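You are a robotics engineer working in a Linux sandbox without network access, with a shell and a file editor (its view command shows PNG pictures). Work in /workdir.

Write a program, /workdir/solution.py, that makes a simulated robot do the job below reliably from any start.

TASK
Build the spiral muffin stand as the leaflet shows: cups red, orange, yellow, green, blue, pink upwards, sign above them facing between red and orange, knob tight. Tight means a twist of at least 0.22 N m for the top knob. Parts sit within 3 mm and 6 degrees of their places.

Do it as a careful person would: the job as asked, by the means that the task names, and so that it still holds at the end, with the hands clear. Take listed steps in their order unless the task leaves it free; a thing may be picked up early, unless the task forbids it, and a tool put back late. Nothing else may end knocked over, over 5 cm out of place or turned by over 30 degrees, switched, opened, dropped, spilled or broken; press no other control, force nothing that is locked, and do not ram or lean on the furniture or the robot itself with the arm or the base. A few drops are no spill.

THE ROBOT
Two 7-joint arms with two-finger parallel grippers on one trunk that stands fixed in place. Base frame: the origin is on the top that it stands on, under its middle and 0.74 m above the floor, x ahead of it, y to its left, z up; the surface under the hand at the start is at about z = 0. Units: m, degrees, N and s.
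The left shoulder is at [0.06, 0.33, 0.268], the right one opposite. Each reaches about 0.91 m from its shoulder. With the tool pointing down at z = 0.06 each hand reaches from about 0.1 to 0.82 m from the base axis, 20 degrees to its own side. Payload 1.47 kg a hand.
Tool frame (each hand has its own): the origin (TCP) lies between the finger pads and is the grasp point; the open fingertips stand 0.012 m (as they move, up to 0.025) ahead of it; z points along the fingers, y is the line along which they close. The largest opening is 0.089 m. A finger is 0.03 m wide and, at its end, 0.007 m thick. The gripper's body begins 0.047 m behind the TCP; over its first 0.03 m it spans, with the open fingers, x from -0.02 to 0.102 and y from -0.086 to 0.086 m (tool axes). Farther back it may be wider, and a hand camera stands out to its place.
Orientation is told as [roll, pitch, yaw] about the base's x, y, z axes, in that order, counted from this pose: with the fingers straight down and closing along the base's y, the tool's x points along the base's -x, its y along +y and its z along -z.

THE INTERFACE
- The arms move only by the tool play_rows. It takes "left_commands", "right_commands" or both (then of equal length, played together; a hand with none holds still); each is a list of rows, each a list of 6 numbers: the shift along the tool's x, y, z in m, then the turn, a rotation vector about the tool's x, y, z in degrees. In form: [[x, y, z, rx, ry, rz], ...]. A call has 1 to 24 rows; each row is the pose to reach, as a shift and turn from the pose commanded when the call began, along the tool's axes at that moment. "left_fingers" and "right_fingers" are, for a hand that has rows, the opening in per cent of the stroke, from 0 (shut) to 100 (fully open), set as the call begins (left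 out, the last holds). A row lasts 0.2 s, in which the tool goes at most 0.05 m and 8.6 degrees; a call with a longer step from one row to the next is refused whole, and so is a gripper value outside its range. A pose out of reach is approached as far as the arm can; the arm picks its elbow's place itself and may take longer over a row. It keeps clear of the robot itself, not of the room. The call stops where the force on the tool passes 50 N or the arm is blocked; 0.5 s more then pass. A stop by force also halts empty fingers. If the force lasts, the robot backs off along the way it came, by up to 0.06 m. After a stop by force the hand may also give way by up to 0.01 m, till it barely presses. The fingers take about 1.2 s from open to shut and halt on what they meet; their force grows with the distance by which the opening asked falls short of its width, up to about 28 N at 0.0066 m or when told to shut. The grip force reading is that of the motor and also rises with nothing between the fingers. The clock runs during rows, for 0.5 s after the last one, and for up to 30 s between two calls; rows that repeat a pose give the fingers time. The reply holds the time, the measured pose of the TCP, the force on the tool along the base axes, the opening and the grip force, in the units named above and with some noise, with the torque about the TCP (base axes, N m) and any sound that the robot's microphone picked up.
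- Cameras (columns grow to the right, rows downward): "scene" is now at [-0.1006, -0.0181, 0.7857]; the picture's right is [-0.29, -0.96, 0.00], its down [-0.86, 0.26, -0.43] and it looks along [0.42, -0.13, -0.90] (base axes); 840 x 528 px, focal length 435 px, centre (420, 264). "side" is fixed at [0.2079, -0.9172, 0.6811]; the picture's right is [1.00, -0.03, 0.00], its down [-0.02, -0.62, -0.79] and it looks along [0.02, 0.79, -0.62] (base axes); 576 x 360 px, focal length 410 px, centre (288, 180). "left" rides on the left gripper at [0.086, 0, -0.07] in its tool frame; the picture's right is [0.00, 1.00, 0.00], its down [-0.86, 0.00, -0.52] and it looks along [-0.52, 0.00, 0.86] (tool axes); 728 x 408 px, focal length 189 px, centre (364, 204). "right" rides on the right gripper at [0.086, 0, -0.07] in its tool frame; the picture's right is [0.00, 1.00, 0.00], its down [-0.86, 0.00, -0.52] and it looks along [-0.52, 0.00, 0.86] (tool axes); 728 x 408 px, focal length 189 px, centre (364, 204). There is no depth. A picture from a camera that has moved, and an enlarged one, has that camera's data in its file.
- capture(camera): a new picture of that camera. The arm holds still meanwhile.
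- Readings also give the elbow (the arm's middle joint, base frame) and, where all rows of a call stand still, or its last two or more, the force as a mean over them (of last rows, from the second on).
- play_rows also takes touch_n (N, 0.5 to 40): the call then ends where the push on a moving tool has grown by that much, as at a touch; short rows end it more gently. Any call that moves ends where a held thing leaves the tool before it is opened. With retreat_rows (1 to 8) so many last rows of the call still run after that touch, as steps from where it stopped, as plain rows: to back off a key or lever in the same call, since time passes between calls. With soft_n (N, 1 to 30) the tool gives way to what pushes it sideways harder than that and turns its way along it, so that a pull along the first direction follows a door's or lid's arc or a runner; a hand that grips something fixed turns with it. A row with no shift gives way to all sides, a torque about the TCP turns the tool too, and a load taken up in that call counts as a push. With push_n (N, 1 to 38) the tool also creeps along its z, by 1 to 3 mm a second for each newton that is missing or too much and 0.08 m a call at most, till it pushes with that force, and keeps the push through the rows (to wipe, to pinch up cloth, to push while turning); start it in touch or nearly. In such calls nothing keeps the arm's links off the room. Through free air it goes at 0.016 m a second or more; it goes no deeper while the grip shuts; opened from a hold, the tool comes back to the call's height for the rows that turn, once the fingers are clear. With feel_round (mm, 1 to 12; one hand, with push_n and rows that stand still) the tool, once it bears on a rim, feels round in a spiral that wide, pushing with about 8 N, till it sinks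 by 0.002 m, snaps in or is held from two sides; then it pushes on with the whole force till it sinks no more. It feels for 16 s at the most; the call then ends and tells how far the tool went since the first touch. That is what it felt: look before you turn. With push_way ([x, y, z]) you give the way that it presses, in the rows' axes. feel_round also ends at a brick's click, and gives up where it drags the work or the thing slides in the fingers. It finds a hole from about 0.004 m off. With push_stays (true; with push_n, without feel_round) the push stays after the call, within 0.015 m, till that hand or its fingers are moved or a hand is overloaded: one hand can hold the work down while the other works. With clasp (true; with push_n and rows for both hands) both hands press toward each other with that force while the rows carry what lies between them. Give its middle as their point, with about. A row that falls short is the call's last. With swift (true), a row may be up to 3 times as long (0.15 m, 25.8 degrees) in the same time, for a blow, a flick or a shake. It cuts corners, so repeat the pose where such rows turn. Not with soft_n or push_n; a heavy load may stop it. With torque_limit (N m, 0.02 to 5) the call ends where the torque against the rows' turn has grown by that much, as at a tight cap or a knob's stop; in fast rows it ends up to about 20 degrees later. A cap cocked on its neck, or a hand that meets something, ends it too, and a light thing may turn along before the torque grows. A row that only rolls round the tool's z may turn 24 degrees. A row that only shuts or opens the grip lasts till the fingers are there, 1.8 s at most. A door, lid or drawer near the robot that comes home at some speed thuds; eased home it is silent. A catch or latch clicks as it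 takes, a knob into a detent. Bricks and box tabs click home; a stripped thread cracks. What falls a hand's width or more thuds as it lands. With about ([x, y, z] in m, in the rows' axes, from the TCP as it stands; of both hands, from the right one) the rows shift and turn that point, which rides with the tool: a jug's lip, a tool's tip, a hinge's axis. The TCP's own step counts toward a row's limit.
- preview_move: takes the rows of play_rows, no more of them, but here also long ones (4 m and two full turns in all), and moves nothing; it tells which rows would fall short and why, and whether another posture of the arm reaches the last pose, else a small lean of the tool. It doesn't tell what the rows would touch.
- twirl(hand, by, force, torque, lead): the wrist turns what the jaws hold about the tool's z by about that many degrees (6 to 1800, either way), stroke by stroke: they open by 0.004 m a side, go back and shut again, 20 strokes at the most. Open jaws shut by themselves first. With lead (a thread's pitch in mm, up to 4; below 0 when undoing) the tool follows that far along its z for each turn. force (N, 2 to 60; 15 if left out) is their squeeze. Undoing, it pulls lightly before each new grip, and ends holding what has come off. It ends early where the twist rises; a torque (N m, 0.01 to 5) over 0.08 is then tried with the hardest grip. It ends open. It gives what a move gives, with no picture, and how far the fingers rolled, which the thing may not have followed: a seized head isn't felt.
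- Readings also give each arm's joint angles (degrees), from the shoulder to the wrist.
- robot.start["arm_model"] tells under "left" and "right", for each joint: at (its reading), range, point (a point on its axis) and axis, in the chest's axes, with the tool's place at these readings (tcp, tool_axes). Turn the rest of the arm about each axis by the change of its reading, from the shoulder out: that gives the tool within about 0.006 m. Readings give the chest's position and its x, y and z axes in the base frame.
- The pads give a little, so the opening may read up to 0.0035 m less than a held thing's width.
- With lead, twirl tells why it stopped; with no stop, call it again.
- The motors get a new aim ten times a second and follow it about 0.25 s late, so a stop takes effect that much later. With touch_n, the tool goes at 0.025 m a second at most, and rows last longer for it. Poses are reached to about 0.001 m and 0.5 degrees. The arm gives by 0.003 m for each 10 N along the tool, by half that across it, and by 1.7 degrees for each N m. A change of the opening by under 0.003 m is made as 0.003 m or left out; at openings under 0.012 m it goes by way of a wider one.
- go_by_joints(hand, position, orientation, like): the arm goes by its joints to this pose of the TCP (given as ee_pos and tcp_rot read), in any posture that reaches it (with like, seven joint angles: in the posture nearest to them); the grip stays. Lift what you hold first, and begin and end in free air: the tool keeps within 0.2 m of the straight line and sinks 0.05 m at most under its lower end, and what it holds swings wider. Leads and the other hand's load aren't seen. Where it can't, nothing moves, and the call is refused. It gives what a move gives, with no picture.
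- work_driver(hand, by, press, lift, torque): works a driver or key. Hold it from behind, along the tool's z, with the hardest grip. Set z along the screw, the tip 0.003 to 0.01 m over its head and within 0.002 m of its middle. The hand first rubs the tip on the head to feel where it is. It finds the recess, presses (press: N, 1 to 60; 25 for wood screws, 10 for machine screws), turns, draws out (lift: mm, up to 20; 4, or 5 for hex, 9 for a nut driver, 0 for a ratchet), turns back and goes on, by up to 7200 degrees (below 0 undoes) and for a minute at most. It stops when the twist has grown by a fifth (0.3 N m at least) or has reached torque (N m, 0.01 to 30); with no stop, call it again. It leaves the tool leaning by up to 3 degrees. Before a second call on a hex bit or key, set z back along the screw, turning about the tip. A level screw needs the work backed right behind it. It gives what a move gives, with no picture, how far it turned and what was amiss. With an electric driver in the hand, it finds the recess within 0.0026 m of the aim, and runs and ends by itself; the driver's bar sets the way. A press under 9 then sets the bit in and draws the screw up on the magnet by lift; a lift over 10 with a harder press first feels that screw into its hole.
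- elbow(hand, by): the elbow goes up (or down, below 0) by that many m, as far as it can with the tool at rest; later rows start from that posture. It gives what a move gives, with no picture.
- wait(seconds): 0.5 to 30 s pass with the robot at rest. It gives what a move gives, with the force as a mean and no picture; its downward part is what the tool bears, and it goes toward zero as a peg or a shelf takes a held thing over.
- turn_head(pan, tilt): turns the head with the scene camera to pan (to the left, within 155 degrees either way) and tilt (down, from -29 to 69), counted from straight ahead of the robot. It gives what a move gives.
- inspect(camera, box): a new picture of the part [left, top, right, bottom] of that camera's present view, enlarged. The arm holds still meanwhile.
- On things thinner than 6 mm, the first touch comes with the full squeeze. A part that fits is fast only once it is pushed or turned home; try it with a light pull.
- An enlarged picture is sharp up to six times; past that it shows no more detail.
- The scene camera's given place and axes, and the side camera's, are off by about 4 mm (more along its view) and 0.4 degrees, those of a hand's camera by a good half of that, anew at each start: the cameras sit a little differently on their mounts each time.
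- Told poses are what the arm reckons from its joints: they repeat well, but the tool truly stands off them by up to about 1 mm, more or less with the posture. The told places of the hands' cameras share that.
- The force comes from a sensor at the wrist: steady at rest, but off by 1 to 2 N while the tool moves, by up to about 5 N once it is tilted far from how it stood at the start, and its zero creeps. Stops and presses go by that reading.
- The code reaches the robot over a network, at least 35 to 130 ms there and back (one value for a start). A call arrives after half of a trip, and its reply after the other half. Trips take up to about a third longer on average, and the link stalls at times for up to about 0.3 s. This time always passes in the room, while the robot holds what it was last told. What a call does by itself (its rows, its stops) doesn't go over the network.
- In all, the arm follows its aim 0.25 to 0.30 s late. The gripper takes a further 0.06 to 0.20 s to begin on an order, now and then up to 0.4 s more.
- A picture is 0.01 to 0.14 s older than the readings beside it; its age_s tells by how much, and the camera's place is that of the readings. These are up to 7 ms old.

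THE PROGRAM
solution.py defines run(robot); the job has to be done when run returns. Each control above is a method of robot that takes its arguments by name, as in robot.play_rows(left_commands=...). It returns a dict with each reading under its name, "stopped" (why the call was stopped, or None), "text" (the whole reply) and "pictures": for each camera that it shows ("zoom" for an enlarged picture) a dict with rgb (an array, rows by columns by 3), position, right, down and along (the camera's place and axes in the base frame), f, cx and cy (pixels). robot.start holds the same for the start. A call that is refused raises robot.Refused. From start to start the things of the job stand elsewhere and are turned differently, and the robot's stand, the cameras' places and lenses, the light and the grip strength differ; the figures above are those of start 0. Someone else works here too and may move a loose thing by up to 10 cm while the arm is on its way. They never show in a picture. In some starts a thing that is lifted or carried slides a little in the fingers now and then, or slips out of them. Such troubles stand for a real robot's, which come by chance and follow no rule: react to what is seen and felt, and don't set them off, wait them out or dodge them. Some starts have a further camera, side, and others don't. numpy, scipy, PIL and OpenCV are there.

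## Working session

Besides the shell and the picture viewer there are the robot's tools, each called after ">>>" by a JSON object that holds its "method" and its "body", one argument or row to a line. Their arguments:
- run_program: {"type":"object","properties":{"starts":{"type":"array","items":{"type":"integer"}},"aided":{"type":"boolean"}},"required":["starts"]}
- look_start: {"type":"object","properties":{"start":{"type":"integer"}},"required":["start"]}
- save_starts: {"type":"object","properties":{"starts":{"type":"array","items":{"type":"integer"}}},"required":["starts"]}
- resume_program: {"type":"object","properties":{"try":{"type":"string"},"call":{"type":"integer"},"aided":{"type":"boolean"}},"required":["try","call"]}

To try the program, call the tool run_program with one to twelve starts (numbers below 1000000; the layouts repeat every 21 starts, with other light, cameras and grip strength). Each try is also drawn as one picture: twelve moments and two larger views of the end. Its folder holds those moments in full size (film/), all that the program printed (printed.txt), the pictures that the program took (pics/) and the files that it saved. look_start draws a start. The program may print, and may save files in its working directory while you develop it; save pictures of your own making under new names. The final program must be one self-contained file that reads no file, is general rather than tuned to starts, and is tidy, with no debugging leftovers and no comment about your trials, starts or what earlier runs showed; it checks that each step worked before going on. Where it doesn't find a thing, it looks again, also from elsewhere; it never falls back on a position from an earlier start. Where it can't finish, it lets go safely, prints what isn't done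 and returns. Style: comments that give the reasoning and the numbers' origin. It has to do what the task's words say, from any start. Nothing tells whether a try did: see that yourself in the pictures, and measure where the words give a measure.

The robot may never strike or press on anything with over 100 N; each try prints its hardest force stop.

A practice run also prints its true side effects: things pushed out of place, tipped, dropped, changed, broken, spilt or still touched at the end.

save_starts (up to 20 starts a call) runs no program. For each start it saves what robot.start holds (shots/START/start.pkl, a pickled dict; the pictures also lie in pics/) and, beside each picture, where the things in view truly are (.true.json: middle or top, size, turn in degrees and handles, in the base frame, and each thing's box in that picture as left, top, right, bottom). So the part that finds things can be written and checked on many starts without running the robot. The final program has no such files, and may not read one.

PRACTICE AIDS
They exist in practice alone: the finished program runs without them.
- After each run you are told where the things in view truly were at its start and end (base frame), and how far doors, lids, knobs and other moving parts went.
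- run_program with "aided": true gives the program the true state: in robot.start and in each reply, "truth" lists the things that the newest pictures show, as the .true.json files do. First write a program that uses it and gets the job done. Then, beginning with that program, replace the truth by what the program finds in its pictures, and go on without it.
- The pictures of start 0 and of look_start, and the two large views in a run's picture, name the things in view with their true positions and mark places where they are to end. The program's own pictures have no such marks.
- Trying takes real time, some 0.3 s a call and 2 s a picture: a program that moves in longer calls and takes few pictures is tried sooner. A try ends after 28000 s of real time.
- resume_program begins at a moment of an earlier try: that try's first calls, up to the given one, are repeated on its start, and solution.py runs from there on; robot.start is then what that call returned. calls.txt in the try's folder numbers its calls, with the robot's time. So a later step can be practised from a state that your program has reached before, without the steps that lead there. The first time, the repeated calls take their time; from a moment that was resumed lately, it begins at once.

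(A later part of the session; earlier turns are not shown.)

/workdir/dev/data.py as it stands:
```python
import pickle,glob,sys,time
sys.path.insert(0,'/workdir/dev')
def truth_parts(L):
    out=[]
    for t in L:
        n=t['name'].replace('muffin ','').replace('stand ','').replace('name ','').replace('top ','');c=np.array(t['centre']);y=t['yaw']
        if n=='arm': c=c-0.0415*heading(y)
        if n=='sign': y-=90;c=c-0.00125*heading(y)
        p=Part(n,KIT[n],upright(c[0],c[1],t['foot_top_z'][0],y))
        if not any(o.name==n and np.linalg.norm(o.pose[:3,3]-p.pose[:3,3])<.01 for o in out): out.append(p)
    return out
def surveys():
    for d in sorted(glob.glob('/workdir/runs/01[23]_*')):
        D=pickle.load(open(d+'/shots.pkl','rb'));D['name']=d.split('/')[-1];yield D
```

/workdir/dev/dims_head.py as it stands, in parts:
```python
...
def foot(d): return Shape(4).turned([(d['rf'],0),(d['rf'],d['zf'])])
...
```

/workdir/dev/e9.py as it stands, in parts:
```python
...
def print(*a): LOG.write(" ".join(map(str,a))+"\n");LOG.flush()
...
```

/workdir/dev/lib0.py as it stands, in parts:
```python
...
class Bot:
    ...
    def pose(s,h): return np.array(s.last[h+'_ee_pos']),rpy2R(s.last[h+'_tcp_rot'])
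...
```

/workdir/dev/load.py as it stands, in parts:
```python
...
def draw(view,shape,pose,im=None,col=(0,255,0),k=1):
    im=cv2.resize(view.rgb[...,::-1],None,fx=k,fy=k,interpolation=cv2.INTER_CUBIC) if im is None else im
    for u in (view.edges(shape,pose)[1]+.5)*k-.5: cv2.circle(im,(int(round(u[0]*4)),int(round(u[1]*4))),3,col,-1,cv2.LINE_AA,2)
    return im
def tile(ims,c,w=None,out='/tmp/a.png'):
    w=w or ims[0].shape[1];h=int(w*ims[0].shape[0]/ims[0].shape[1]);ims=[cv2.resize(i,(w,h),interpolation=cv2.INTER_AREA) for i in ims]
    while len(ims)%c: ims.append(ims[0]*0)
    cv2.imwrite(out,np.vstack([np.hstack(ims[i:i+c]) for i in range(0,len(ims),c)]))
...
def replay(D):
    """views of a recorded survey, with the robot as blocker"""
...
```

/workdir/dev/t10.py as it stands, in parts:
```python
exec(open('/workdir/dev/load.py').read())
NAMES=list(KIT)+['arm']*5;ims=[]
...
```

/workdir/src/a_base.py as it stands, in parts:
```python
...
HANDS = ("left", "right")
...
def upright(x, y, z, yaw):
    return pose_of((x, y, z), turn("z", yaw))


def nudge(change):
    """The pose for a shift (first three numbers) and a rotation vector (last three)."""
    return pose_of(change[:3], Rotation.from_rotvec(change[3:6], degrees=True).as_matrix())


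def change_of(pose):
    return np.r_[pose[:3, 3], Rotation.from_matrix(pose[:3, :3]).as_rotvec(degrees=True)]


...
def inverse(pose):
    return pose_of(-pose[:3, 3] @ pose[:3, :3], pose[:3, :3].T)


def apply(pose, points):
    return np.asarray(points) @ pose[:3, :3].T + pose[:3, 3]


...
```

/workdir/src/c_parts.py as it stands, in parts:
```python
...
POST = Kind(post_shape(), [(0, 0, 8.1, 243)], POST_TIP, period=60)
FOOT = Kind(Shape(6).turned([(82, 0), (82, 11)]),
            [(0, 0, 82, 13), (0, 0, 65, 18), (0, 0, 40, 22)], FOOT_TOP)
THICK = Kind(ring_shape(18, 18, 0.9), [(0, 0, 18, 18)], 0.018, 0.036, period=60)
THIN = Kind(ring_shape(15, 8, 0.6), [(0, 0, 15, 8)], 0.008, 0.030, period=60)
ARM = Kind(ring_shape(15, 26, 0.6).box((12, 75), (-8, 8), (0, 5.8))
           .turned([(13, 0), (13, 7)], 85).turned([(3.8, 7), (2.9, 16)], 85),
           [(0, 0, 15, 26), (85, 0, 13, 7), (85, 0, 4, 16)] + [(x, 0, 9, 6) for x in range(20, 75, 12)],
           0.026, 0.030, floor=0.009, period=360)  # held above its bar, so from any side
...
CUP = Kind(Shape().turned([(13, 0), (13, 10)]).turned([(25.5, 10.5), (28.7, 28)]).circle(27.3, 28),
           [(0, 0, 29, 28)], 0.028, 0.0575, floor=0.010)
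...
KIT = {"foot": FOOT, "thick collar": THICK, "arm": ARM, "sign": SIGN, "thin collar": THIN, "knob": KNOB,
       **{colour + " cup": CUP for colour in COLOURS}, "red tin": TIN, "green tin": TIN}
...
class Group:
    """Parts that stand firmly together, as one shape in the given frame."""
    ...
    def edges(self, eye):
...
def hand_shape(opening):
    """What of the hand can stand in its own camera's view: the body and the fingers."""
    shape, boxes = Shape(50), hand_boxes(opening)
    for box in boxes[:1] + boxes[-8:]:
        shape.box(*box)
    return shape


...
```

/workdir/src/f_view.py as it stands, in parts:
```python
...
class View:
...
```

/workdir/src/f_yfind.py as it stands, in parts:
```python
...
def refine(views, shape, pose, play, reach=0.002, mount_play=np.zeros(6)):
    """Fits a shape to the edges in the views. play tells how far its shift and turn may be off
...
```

>>> {"method": "run_program", "body": {
  "starts": [18],
  "aided": true
}}

```text
start 18: the program ran to its end; ended at 182 s after 116 calls; force stops 0; side effects: tree arm is still touched; picture: runs/014_start18/film.png
truly, at the start (base frame, m): stand foot middle [0.29, 0.0, 0.122], turned -90.0 degrees; thick collar middle [0.129, -0.071, 0.009], turned 46.0 degrees; stand arm middle [0.127, 0.217, 0.013], turned 48.0 degrees; red muffin cup middle [0.314, -0.347, 0.014], turned -93.0 degrees; stand arm middle [0.238, 0.173, 0.013], turned 71.0 degrees; orange muffin cup middle [0.413, 0.309, 0.014], turned 91.0 degrees; stand arm middle [0.344, 0.167, 0.013], turned 110.0 degrees; yellow muffin cup middle [0.485, -0.271, 0.014], turned -80.0 degrees; stand arm middle [0.101, 0.028, 0.013], turned 76.0 degrees; green muffin cup middle [0.196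, 0.32, 0.014], turned -93.0 degrees; stand arm middle [0.471, -0.052, 0.013], turned -179.0 degrees; blue muffin cup middle [0.159, -0.232, 0.014], turned -96.0 degrees; stand arm middle [0.249, -0.167, 0.013], turned -77.0 degrees; pink muffin cup middle [0.327, 0.334, 0.014], turned -84.0 degrees; name sign middle [0.409, -0.177, 0.013], turned -86.0 degrees; thin collar middle [0.17, 0.032, 0.004], turned -159.0 degrees
truly, at the end (base frame, m): stand foot middle [0.29, 0.0, 0.122], turned -90.0 degrees; thick collar middle [0.29, 0.0, 0.031], turned 89.0 degrees; stand arm middle [0.127, 0.217, 0.013], turned 48.0 degrees; red muffin cup middle [0.314, -0.347, 0.014], turned -93.0 degrees; stand arm middle [0.238, 0.173, 0.013], turned 71.0 degrees; orange muffin cup middle [0.413, 0.309, 0.014], turned 91.0 degrees; stand arm middle [0.344, 0.167, 0.013], turned 110.0 degrees; yellow muffin cup middle [0.485, -0.271, 0.014], turned -80.0 degrees; stand arm middle [0.101, 0.028, 0.013], turned 76.0 degrees; green muffin cup middle [0.196, 0.32, 0.014], turned -93.0 degrees; stand arm middle [0.471, -0.052, 0.013], turned -179.0 degrees; blue muffin cup middle [0.159, -0.232, 0.014], turned -96.0 degrees; stand arm middle [0.28, -0.041, 0.235], turned -105.0 degrees; pink muffin cup middle [0.327, 0.334, 0.014], turned -84.0 degrees; name sign middle [0.409, -0.177, 0.013], turned -86.0 degrees; thin collar middle [0.17, 0.032, 0.004], turned -159.0 degrees
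EXC ~~~~~~~^^^^^^^^^^^^^
  File "solution.py", line 1399, in put_on
    self.lower(hand, part, held, target[2, 3])
    ~~~~~~~~~~^^^^^^^^^^^^^^^^^^^^^^^^^^^^^^^^
  File "solution.py", line 1361, in lower
    raise Trouble(f"the {part.name} does not go down")
<run_path>.Trouble: the arm does not go down
```

```bash
cd /workdir && cat runs/014_start18/log.txt | cut -c1-220; cat > dev/fits.py <<'EOF'
import sys,glob,cv2,numpy as np
d=sys.argv[1];d=d if '/' in d else sorted(glob.glob(f'/workdir/runs/{d}*'))[-1]
F=sorted(glob.glob(d+'/fit*.jpg'))
if len(sys.argv)>2: F=[f for f in F if int(f[-7:-4]) in eval(sys.argv[2])]
c=2 if len(F)<=4 else 3 if len(F)<=12 else 4 if len(F)<=24 else 6
w=min(728,1820//c);h=w*408//728
ims=[cv2.resize(cv2.imread(f),(w,h),interpolation=cv2.INTER_AREA) for f in F]
while len(ims)%c: ims.append(ims[0]*0)
cv2.imwrite('/tmp/a.png',np.vstack([np.hstack(ims[i:i+c]) for i in range(0,len(ims),c)]))
EOF
python dev/fits.py 014
```

```text
   3.5 #5 route right [[54, -4, -24, 88, 9, 113, -148], [0, -20, 0, 55, 0, 145, 0]]
  10.2 #7 route left [[52, -13, -26, 96, 4, 113, -151], [34, -16, 18, 117, 5, 78, 45]]
  15.8 #10 route left [[33, -16, 19, 117, 5, 78, 45], [-17, -34, 55, 117, 27, 85, 125]]
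  18.4 #12 route left [[-18, -34, 56, 116, 27, 85, 125], [30, -16, 22, 117, 6, 78, -55]]
  23.7 #15 calibrate left <289.5 0.9 0.0 y-0.0 l0.0> 0.9381 [-0.48 -0.73 4.59 mm -0.03 -0.03 -0.01]
  23.7 #15 calibrate left <289.5 0.7 0.0 y-30.7 l0.0> 0.9145 [-0.47 3.86 -0.17 mm 0.50 0.07 0.06]
  23.7 #15 calibrate left <289.5 0.7 0.0 y-30.8 l0.0> 0.9176 [0.01 0.45 0.06 mm 0.09 -0.00 0.02]
  23.7 #15 route left [[28, -16, 24, 117, 7, 78, -56], [16, -66, 5, 131, 5, 100, 0]]
  27.2 #19 route left [[16, -66, 5, 131, 5, 100, 0], [0, -20, 0, 55, 0, 145, 0]]
  29.8 #20 route right [[0, -20, 0, 55, 0, 145, 0], [30, -15, 23, 117, 6, 78, -55]]
  33.0 #23 route right [[30, -16, 22, 117, 6, 78, -55], [-17, -34, 55, 117, 27, 85, 125]]
  38.4 #26 route right [[-18, -34, 55, 117, 28, 85, 125], [35, -16, 17, 118, 5, 78, 105]]
  40.4 #28 calibrate right <290.0 0.1 0.0 y-30.8 l0.0> 0.9387 [-0.60 -0.51 5.06 mm -0.06 -0.05 -0.02]
  40.4 #28 calibrate right <290.0 -0.6 0.0 y-30.3 l0.0> 0.9086 [0.70 1.92 -0.39 mm 0.25 -0.09 -0.05]
  40.4 #28 calibrate right <290.0 -0.6 0.0 y-30.3 l0.0> 0.9091 [0.02 0.14 0.14 mm 0.04 -0.01 0.01]
  40.4 #28 route right [[33, -16, 18, 118, 5, 78, 105], [13, -60, 18, 126, 5, 101, 45]]
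  43.0 #31 stock 2 views; missing [] errors [1.1 3.8 1.7 2.2 0 1.5 2 3.5 3.7]
  43.0 #31 spiral 0 [0.4242 0.435 0.4794 0.4678 0.4527 0.3589 0.4168]
  43.0 #31 spiral 60 [0.4224 0.4782 0.4974 0.4771 0.478 0.3142 0.4211]
  43.0 #31 spiral 120 [0.4655 0.4772 0.5113 0.4786 0.4657 0.3313 0.4007]
  43.0 #31 spiral 180 [0.476 0.4779 0.4794 0.4624 0.469 0.3297 0.4176]
  43.0 #31 spiral 240 [0.4789 0.4788 0.447 0.458 0.478 0.3514 0.4082]
  43.0 #31 spiral 300 [0.4659 0.4381 0.4456 0.4788 0.4532 0.3428 0.4023]
  43.0 #31 PLAN thick collar left 3.124 <132.5 -72.3 0.0 y40.1 l0.0> grasp [-0 -0.6157 -0.788]
  65.8 #32 route right [[13, -59, 18, 126, 5, 101, 45], [0, -20, 0, 55, 0, 145, 0]]
  68.1 #33 route left [[1, -20, 0, 55, 0, 145, 0], [47, 21, 29, 89, 7, 107, 28], [48, 28, 27, 102, 3, 87, 25]]
  75.8 #39 locate thick collar <128.4 -69.6 0.0 y-133.8 l0.0> 0.7167 0.8719 moved [1.47 -4.75 0.00 mm 0.00 0.00 6.06]
  77.6 #41 locate thick collar <128.4 -69.7 0.0 y-133.7 l0.0> 0.5407 0.7663 moved [0.07 0.08 0.00 mm 0.00 0.00 0.14]
  82.8 #44 gripped 0.036 26.3 [-0.6 -0.1 0.6] off [-0.49 0.20 -0.06 mm -0.02 -0.00 -0.15]
  84.5 #45 route left [[46, 26, 28, 105, 7, 84, 29], [44, 18, 29, 93, 10, 104, 31], [26, 9, 14, 92, 23, 108, 42]]
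  87.8 #48 in hand thick collar [1.19 -0.44 -0.78 mm 0.02 -0.00 0.09] 0.8526
  91.1 #52 line up thick collar [-0.80 -1.71 -0.28 mm 0.00 0.00 0.07] 0.8675
  98.7 #55 lower 0.2176 [-0.1 -0.1 0.1] [-0.01 -0.15 0.02] None
 101.3 #56 lower 0.177 [-1.1 0.3 -0.1] [-0.04 -0.08 0.05] None
 103.9 #57 lower 0.1372 [0 0 -0.3] [-0.03 -0.1 0.03] None
 106.6 #58 lower 0.09678 [0.2 -0.2 0.1] [0 -0.12 0.01] None
 109.2 #59 lower 0.05758 [0.6 -2.9 0.6] [0 -0.14 0.02] None
 111.2 #60 lower 0.02928 [0.9 -0.4 -0.2] [-0.04 -0.14 0.05] None
 113.7 #61    STOP play_rows stopped in row 9 (left hand): the force on the tool changed by as much as was asked; the commanded pose now lies on the row's line, as far along as the tool got
 113.7 #61 lower 0.02098 [0.2 0.2 1.6] [-0.01 -0.08 0.04] stopped in row 9 (left hand): the force on the tool changed by as much as was asked; the commanded pose now lies on the row's line, as far along as the tool got
 116.6 #64 seat thick collar [0.14 -0.26 0.06 mm 0.00 0.07 -0.05] 0.9663
 119.6 #65 PLAN arm left 1.474 <241.7 -127.3 0.0 y-76.8 l0.0> grasp [-0.4716 -0.3957 -0.788]
 122.1 #66 route left [[25, 8, 16, 92, 23, 108, 42], [25, 10, 16, 79, 24, 119, 48], [50, 42, 16, 76, 6, 97, 27]]
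 124.8 #69 locate arm <238.4 -125.6 0.0 y-77.0 l0.0> 0.8503 0.814 moved [-2.46 -2.81 0.00 mm 0.00 0.00 -0.19]
 126.2 #71 locate arm <238.2 -125.4 0.0 y-76.8 l0.0> 0.7107 0.7563 moved [-0.16 -0.09 0.00 mm 0.00 0.00 0.18]
 131.4 #74 gripped 0.0296 28.1 [-0.5 0.4 0.9] off [0.14 -0.27 0.12 mm 0.01 -0.00 -0.11]
 133.1 #75 route left [[49, 42, 17, 77, 6, 96, 27], [49, 38, 18, 71, 7, 106, 29], [37, 23, 23, 71, -2, 125, 10]]
 135.7 #78 in hand arm [1.46 -0.13 -1.31 mm -0.06 2.60 0.24] 0.4691
 138.2 #82 line up arm [-1.48 0.53 -0.31 mm 0.00 0.00 0.10] 0.9188
 145.8 #85 lower 0.2174 [-0.6 0.3 0.9] [-0.02 -0.11 -0.04] None
 146.9 #86    STOP play_rows stopped in row 3 (left hand): the force on the tool changed by as much as was asked; the commanded pose now lies on the row's line, as far along as the tool got
 146.9 #86 lower 0.2123 [0.3 -0.7 -4.4] [-0.14 -0.18 0.01] stopped in row 3 (left hand): the force on the tool changed by as much as was asked; the commanded pose now lies on the row's line, as far along as the tool got
 149.1 #88    STOP play_rows stopped in row 3 (left hand): the force on the tool changed by as much as was asked; the commanded pose now lies on the row's line, as far along as the tool got
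 149.1 #88 lower 0.2111 [0 -0.4 -3.5] [-0.14 -0.19 0.01] stopped in row 3 (left hand): the force on the tool changed by as much as was asked; the commanded pose now lies on the row's line, as far along as the tool got
 151.2 #90    STOP play_rows stopped in row 2 (left hand): the force on the tool changed by as much as was asked; the commanded pose now lies on the row's line, as far along as the tool got
 151.2 #90 lower 0.2142 [-0.2 0.6 -0.5] [-0.01 -0.03 0.01] stopped in row 2 (left hand): the force on the tool changed by as much as was asked; the commanded pose now lies on the row's line, as far along as the tool got
 153.3 #92    STOP play_rows stopped in row 3 (left hand): the force on the tool changed by as much as was asked; the commanded pose now lies on the row's line, as far along as the tool got
 153.3 #92 lower 0.2137 [0.2 -0.7 -2.8] [0.01 -0.11 -0.04] stopped in row 3 (left hand): the force on the tool changed by as much as was asked; the commanded pose now lies on the row's line, as far along as the tool got
 155.4 #94    STOP play_rows stopped in row 2 (left hand): the force on the tool changed by as much as was asked; the commanded pose now lies on the row's line, as far along as the tool got
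 155.4 #94 lower 0.216 [-0.1 2.1 1.7] [0.02 -0.06 0] stopped in row 2 (left hand): the force on the tool changed by as much as was asked; the commanded pose now lies on the row's line, as far along as the tool got
 157.7 #96    STOP play_rows stopped in row 3 (left hand): the force on the tool changed by as much as was asked; the commanded pose now lies on the row's line, as far along as the tool got
 157.7 #96 lower 0.211 [-0.5 0 -1.7] [-0.15 -0.13 0.05] stopped in row 3 (left hand): the force on the tool changed by as much as was asked; the commanded pose now lies on the row's line, as far along as the tool got
 159.8 #98    STOP play_rows stopped in row 2 (left hand): the force on the tool changed by as much as was asked; the commanded pose now lies on the row's line, as far along as the tool got
 159.8 #98 lower 0.2115 [0.9 0.3 -4.6] [-0.14 -0.18 0.02] stopped in row 2 (left hand): the force on the tool changed by as much as was asked; the commanded pose now lies on the row's line, as far along as the tool got
 162.1 #100    STOP play_rows stopped in row 3 (left hand): the force on the tool changed by as much as was asked; the commanded pose now lies on the row's line, as far along as the tool got
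 162.1 #100 lower 0.2111 [-0.9 -0.5 -1.7] [-0.13 -0.15 0.02] stopped in row 3 (left hand): the force on the tool changed by as much as was asked; the commanded pose now lies on the row's line, as far along as the tool go
 164.2 #102    STOP play_rows stopped in row 2 (left hand): the force on the tool changed by as much as was asked; the commanded pose now lies on the row's line, as far along as the tool got
 164.2 #102 lower 0.212 [0.7 0.1 -3.4] [-0.09 -0.19 -0.01] stopped in row 2 (left hand): the force on the tool changed by as much as was asked; the commanded pose now lies on the row's line, as far along as the tool got
 166.2 #104    STOP play_rows stopped in row 2 (left hand): the force on the tool changed by as much as was asked; the commanded pose now lies on the row's line, as far along as the tool got
 166.2 #104 lower 0.2164 [0.2 0.6 0.8] [-0.03 -0.03 0.02] stopped in row 2 (left hand): the force on the tool changed by as much as was asked; the commanded pose now lies on the row's line, as far along as the tool got
 168.3 #106    STOP play_rows stopped in row 2 (left hand): the force on the tool changed by as much as was asked; the commanded pose now lies on the row's line, as far along as the tool got
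 168.3 #106 lower 0.2159 [-0.7 -0.3 -0.3] [-0.08 -0.12 -0.06] stopped in row 2 (left hand): the force on the tool changed by as much as was asked; the commanded pose now lies on the row's line, as far along as the tool g
 170.6 #108    STOP play_rows stopped in row 2 (left hand): the force on the tool changed by as much as was asked; the commanded pose now lies on the row's line, as far along as the tool got
 170.6 #108 lower 0.2174 [-0.1 0.3 0] [-0.11 -0.13 0.06] stopped in row 2 (left hand): the force on the tool changed by as much as was asked; the commanded pose now lies on the row's line, as far along as the tool got
 173.1 #110    STOP play_rows stopped in row 2 (left hand): the force on the tool changed by as much as was asked; the commanded pose now lies on the row's line, as far along as the tool got
 173.1 #110 lower 0.2181 [-0.9 -0.2 0.5] [-0.13 -0.13 -0.15] stopped in row 2 (left hand): the force on the tool changed by as much as was asked; the commanded pose now lies on the row's line, as far along as the tool go
 175.9 #112    STOP play_rows stopped in row 3 (left hand): the force on the tool changed by as much as was asked; the commanded pose now lies on the row's line, as far along as the tool got
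 175.9 #112 lower 0.2195 [0.7 0.6 0.5] [-0.1 -0.11 0.23] stopped in row 3 (left hand): the force on the tool changed by as much as was asked; the commanded pose now lies on the row's line, as far along as the tool got
 178.7 #114    STOP play_rows stopped in row 3 (left hand): the force on the tool changed by as much as was asked; the commanded pose now lies on the row's line, as far along as the tool got
 178.7 #114 lower 0.2212 [-0.3 -0.7 0.6] [-0.07 -0.07 -0.23] stopped in row 3 (left hand): the force on the tool changed by as much as was asked; the commanded pose now lies on the row's line, as far along as the tool go
 181.9 #116    STOP play_rows stopped in row 4 (left hand): the force on the tool changed by as much as was asked; the commanded pose now lies on the row's line, as far along as the tool got
 181.9 #116 lower 0.2228 [-0.2 0.4 1.4] [-0.12 -0.07 0] stopped in row 4 (left hand): the force on the tool changed by as much as was asked; the commanded pose now lies on the row's line, as far along as the tool got
 181.9 #116 Traceback (most recent call last):
  File "solution.py", line 1473, in run
    try: _run(robot)
         ~~~~^^^^^^^
  File "solution.py", line 1420, in run
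    Job(robot).build()
    ~~~~~~~~~~~~~~~~^^
  File "solution.py", line 1414, in build
    self.put_on(name, place)
    ~~~~~~~~~~~^^^^^^^^^^^^^
  File "solution.py", line 1399, in put_on
    self.lower(hand, part, held, target[2, 3])
    ~~~~~~~~~~^^^^^^^^^^^^^^^^^^^^^^^^^^^^^^^^
  File "solution.py", line 1361, in lower
    raise Trouble(f"the {part.name} does not go down")
<run_path>.Trouble: the arm does not go down

 181.9 #116 END real 244 s
```

View /tmp/a.png

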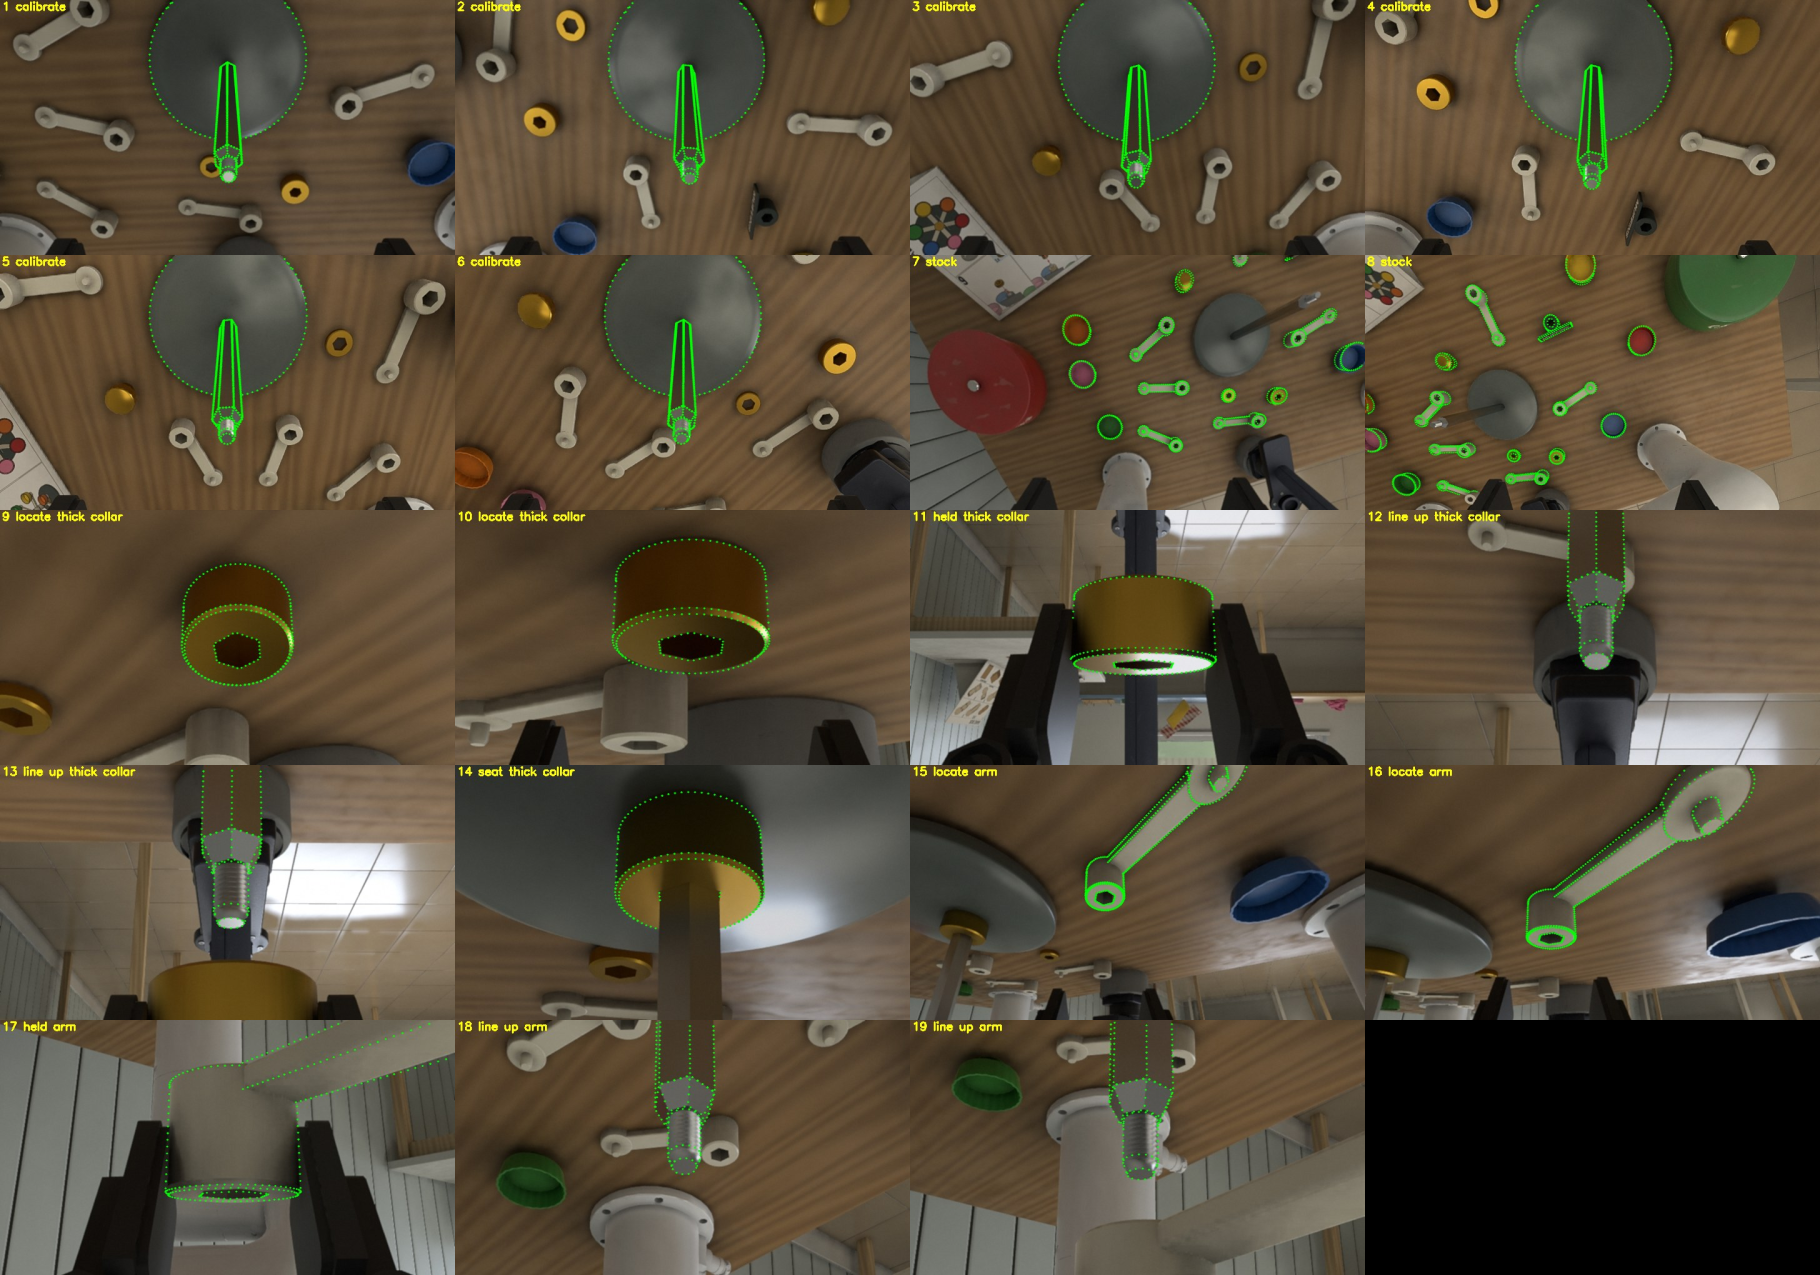

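```bash
cd /workdir && cat >> dev/load.py <<'EOF'
def load_fit(path):
    D=pickle.load(open(path,'rb'));V=[];K={**KIT,'post':POST}
    sh=lambda n:K[n].shape if isinstance(n,str) else hand_shape(float(n[1][0]))
    for d in D['views']:
        t=d['told'];v=View(dict(rgb=cv2.imdecode(d['rgb'],1),f=d['f'],cx=d['centre'][0]+.5,cy=d['centre'][1]+.5,position=t[:3,3],right=t[:3,0],down=t[:3,1],along=t[:3,2]),d['camera'],wood=d['wood'])
        v.pose=d['pose'];v.balls=d['balls'];v.blockers=[(sh(n),p) for n,p in d['blockers']];V.append(v)
    G=Group([],np.eye(4));G.members=[(sh(n),p) for n,p in D['members']]
    D.update(views=V,shape=G);return D
EOF
cat > dev/t11.py <<'EOF'
exec(open('/workdir/dev/load.py').read())
M=[]
for D in surveys():
    rig,room,V=replay(D);T=truth_parts(D['truth']);foot=[p for p in T if p.name=='foot'][0]
    G=Group([p for p in T if p.kind in(CUP,ARM,THICK,THIN)],np.eye(4));G.edges=lambda eye,G=G:np.hsplit(np.concatenate([np.c_[apply(p,e[0]),e[1]@p[:3,:3].T][::3] for s,p in G.members for e in [s.edges(apply(inverse(p),eye))]]),2)
    for h in HANDS:
        W=[v for v in V if v.camera==h and v.tag.endswith('z')]
        for r in(0.01,0.004):
            _,sup,ch=refine(W,G,np.eye(4),np.zeros(6),r,np.array([.003,.003,.003,.3,.3,.3]))
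            for v in W:v.pose=v.pose@nudge(ch)
        m=change_of(inverse(W[0].told)@W[0].pose)
        p,s2,_=refine(W,FOOT.shape,foot.pose,np.array([.003,.003,.02,0,0,0]),0.004)
        print(D['name'],h,(m*[1e3,1e3,1e3,1,1,1]).round(2),round(sup,2),'foot',((p-foot.pose)[:3,3]*1e3).round(1),flush=True);M.append(np.r_[m*[1e3,1e3,1e3,1,1,1],(p-foot.pose)[:3,3]*1e3])
print(np.mean(M,0).round(2),np.std(M,0).round(2))
ims=[]
for n in(15,16,14):
    D=load_fit(f'/workdir/runs/014_start18/fit{n:03d}.pkl');v=D['views'][0];v.pose=v.told;v.blockers=[]
    ims.append(draw(v,FOOT.shape,upright(.29,0,0,0),k=2)[:,:728] if n>14 else draw(v,FOOT.shape,upright(.29,0,0,0),k=2)[:,-728:])
tile(ims,3)
EOF
python dev/t11.py
```

```text
012_start22 left [-1.94  0.88 -7.18 -0.08 -0.27  0.08] 0.79 foot [0.6 1.2 5. ]
012_start22 right [ 0.37  0.11  0.36 -0.21 -0.03 -0.13] 0.91 foot [0.4 0.5 4.9]
012_start33 left [ 1.88 -0.99 -1.75 -0.15  0.17 -0.26] 0.94 foot [-0.8 -1.   3.6]
012_start33 right [-0.28 -1.69  2.98 -0.1   0.05  0.18] 0.92 foot [0.1 0.8 4.8]
013_start105 left [ 1.72  1.46  2.82  0.22  0.16 -0.16] 0.94 foot [-0.3 -0.9  3.5]
013_start105 right [-0.9  -1.83 -0.22  0.22 -0.   -0.19] 0.82 foot [0.2 0.4 5.1]
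013_start107 left [ 1.03 -2.33 -1.75 -0.1  -0.09 -0.15] 0.91 foot [0.1 0.4 4.3]
013_start107 right [-1.41  1.17 -4.14 -0.    0.03 -0.01] 0.89 foot [ 1.3 -0.2  7.4]
013_start108 left [-0.21 -1.03  2.1  -0.14 -0.05  0.17] 0.92 foot [ 0.2 -1.5  1.7]
013_start108 right [-0.77 -1.86 -0.15 -0.02  0.09  0.14] 0.93 foot [0.3 0.8 3.9]
013_start109 left [ 0.51 -2.42 -0.02 -0.02 -0.12  0.19] 0.9 foot [-0.4 -2.1  1.4]
013_start109 right [ 2.28 -2.1  -4.04  0.    0.   -0.07] 0.84 foot [-0.5 -0.1  4.2]
013_start111 left [-1.51 -0.7  -2.49  0.06 -0.22 -0.27] 0.92 foot [ 0.  -1.6  2.5]
013_start111 right [ 2.93 -0.28 -3.17 -0.09  0.15 -0.34] 0.85 foot [0.7 0.3 3.2]
013_start112 left [ 2.08 -2.89  2.95 -0.13 -0.07 -0.2 ] 0.9 foot [ 0.3 -1.5  1.8]
013_start112 right [-1.88 -2.4  -0.64 -0.01 -0.21  0.1 ] 0.81 foot [-0.6  0.8  3.6]
013_start113 left [-1.18 -0.04  0.04 -0.07 -0.05  0.1 ] 0.91 foot [-0.2  0.   3.8]
013_start113 right [-0.05  2.3  -4.73 -0.19  0.05  0.01] 0.85 foot [ 0.1 -0.2  5.6]
013_start114 left [ 3.33 -1.44 -4.98 -0.29 -0.06 -0.14] 0.84 foot [-0.6  0.1  3.3]
013_start114 right [-1.26 -2.07  0.64  0.03 -0.2  -0.13] 0.85 foot [0.1 2.6 2.2]
013_start115 left [ 1.58 -0.34 -1.49 -0.2  -0.07  0.15] 0.88 foot [ 0.2 -1.6  3.3]
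013_start115 right [ 1.23  1.42 -6.65  0.08 -0.12  0.12] 0.91 foot [-0.   0.1  3.5]
013_start119 left [ 0.14  0.99 -2.67 -0.1  -0.32  0.2 ] 0.87 foot [0.6 0.1 4.4]
013_start119 right [ 3.49 -2.88 -2.65 -0.47 -0.24  0.08] 0.78 foot [0.7 0.2 3.9]
013_start121 left [ 0.54 -1.58  3.2   0.03  0.03  0.32] 0.9 foot [ 0.7 -0.8  4.4]
013_start121 right [-0.52  0.3  -1.53 -0.12 -0.01 -0.15] 0.88 foot [0.3 1.2 2.2]
013_start124 left [-1.54 -2.89 -1.32  0.12  0.01  0.19] 0.88 foot [ 0.6 -0.7  4.5]
013_start124 right [-6.41  0.19  1.46  0.1   0.17 -0.03] 0.77 foot [0.2 0.8 4.3]
[ 0.12 -0.82 -1.25 -0.06 -0.04 -0.01  0.15 -0.08  3.79] [2.01 1.48 2.79 0.14 0.13 0.17 0.48 1.03 1.27]
```

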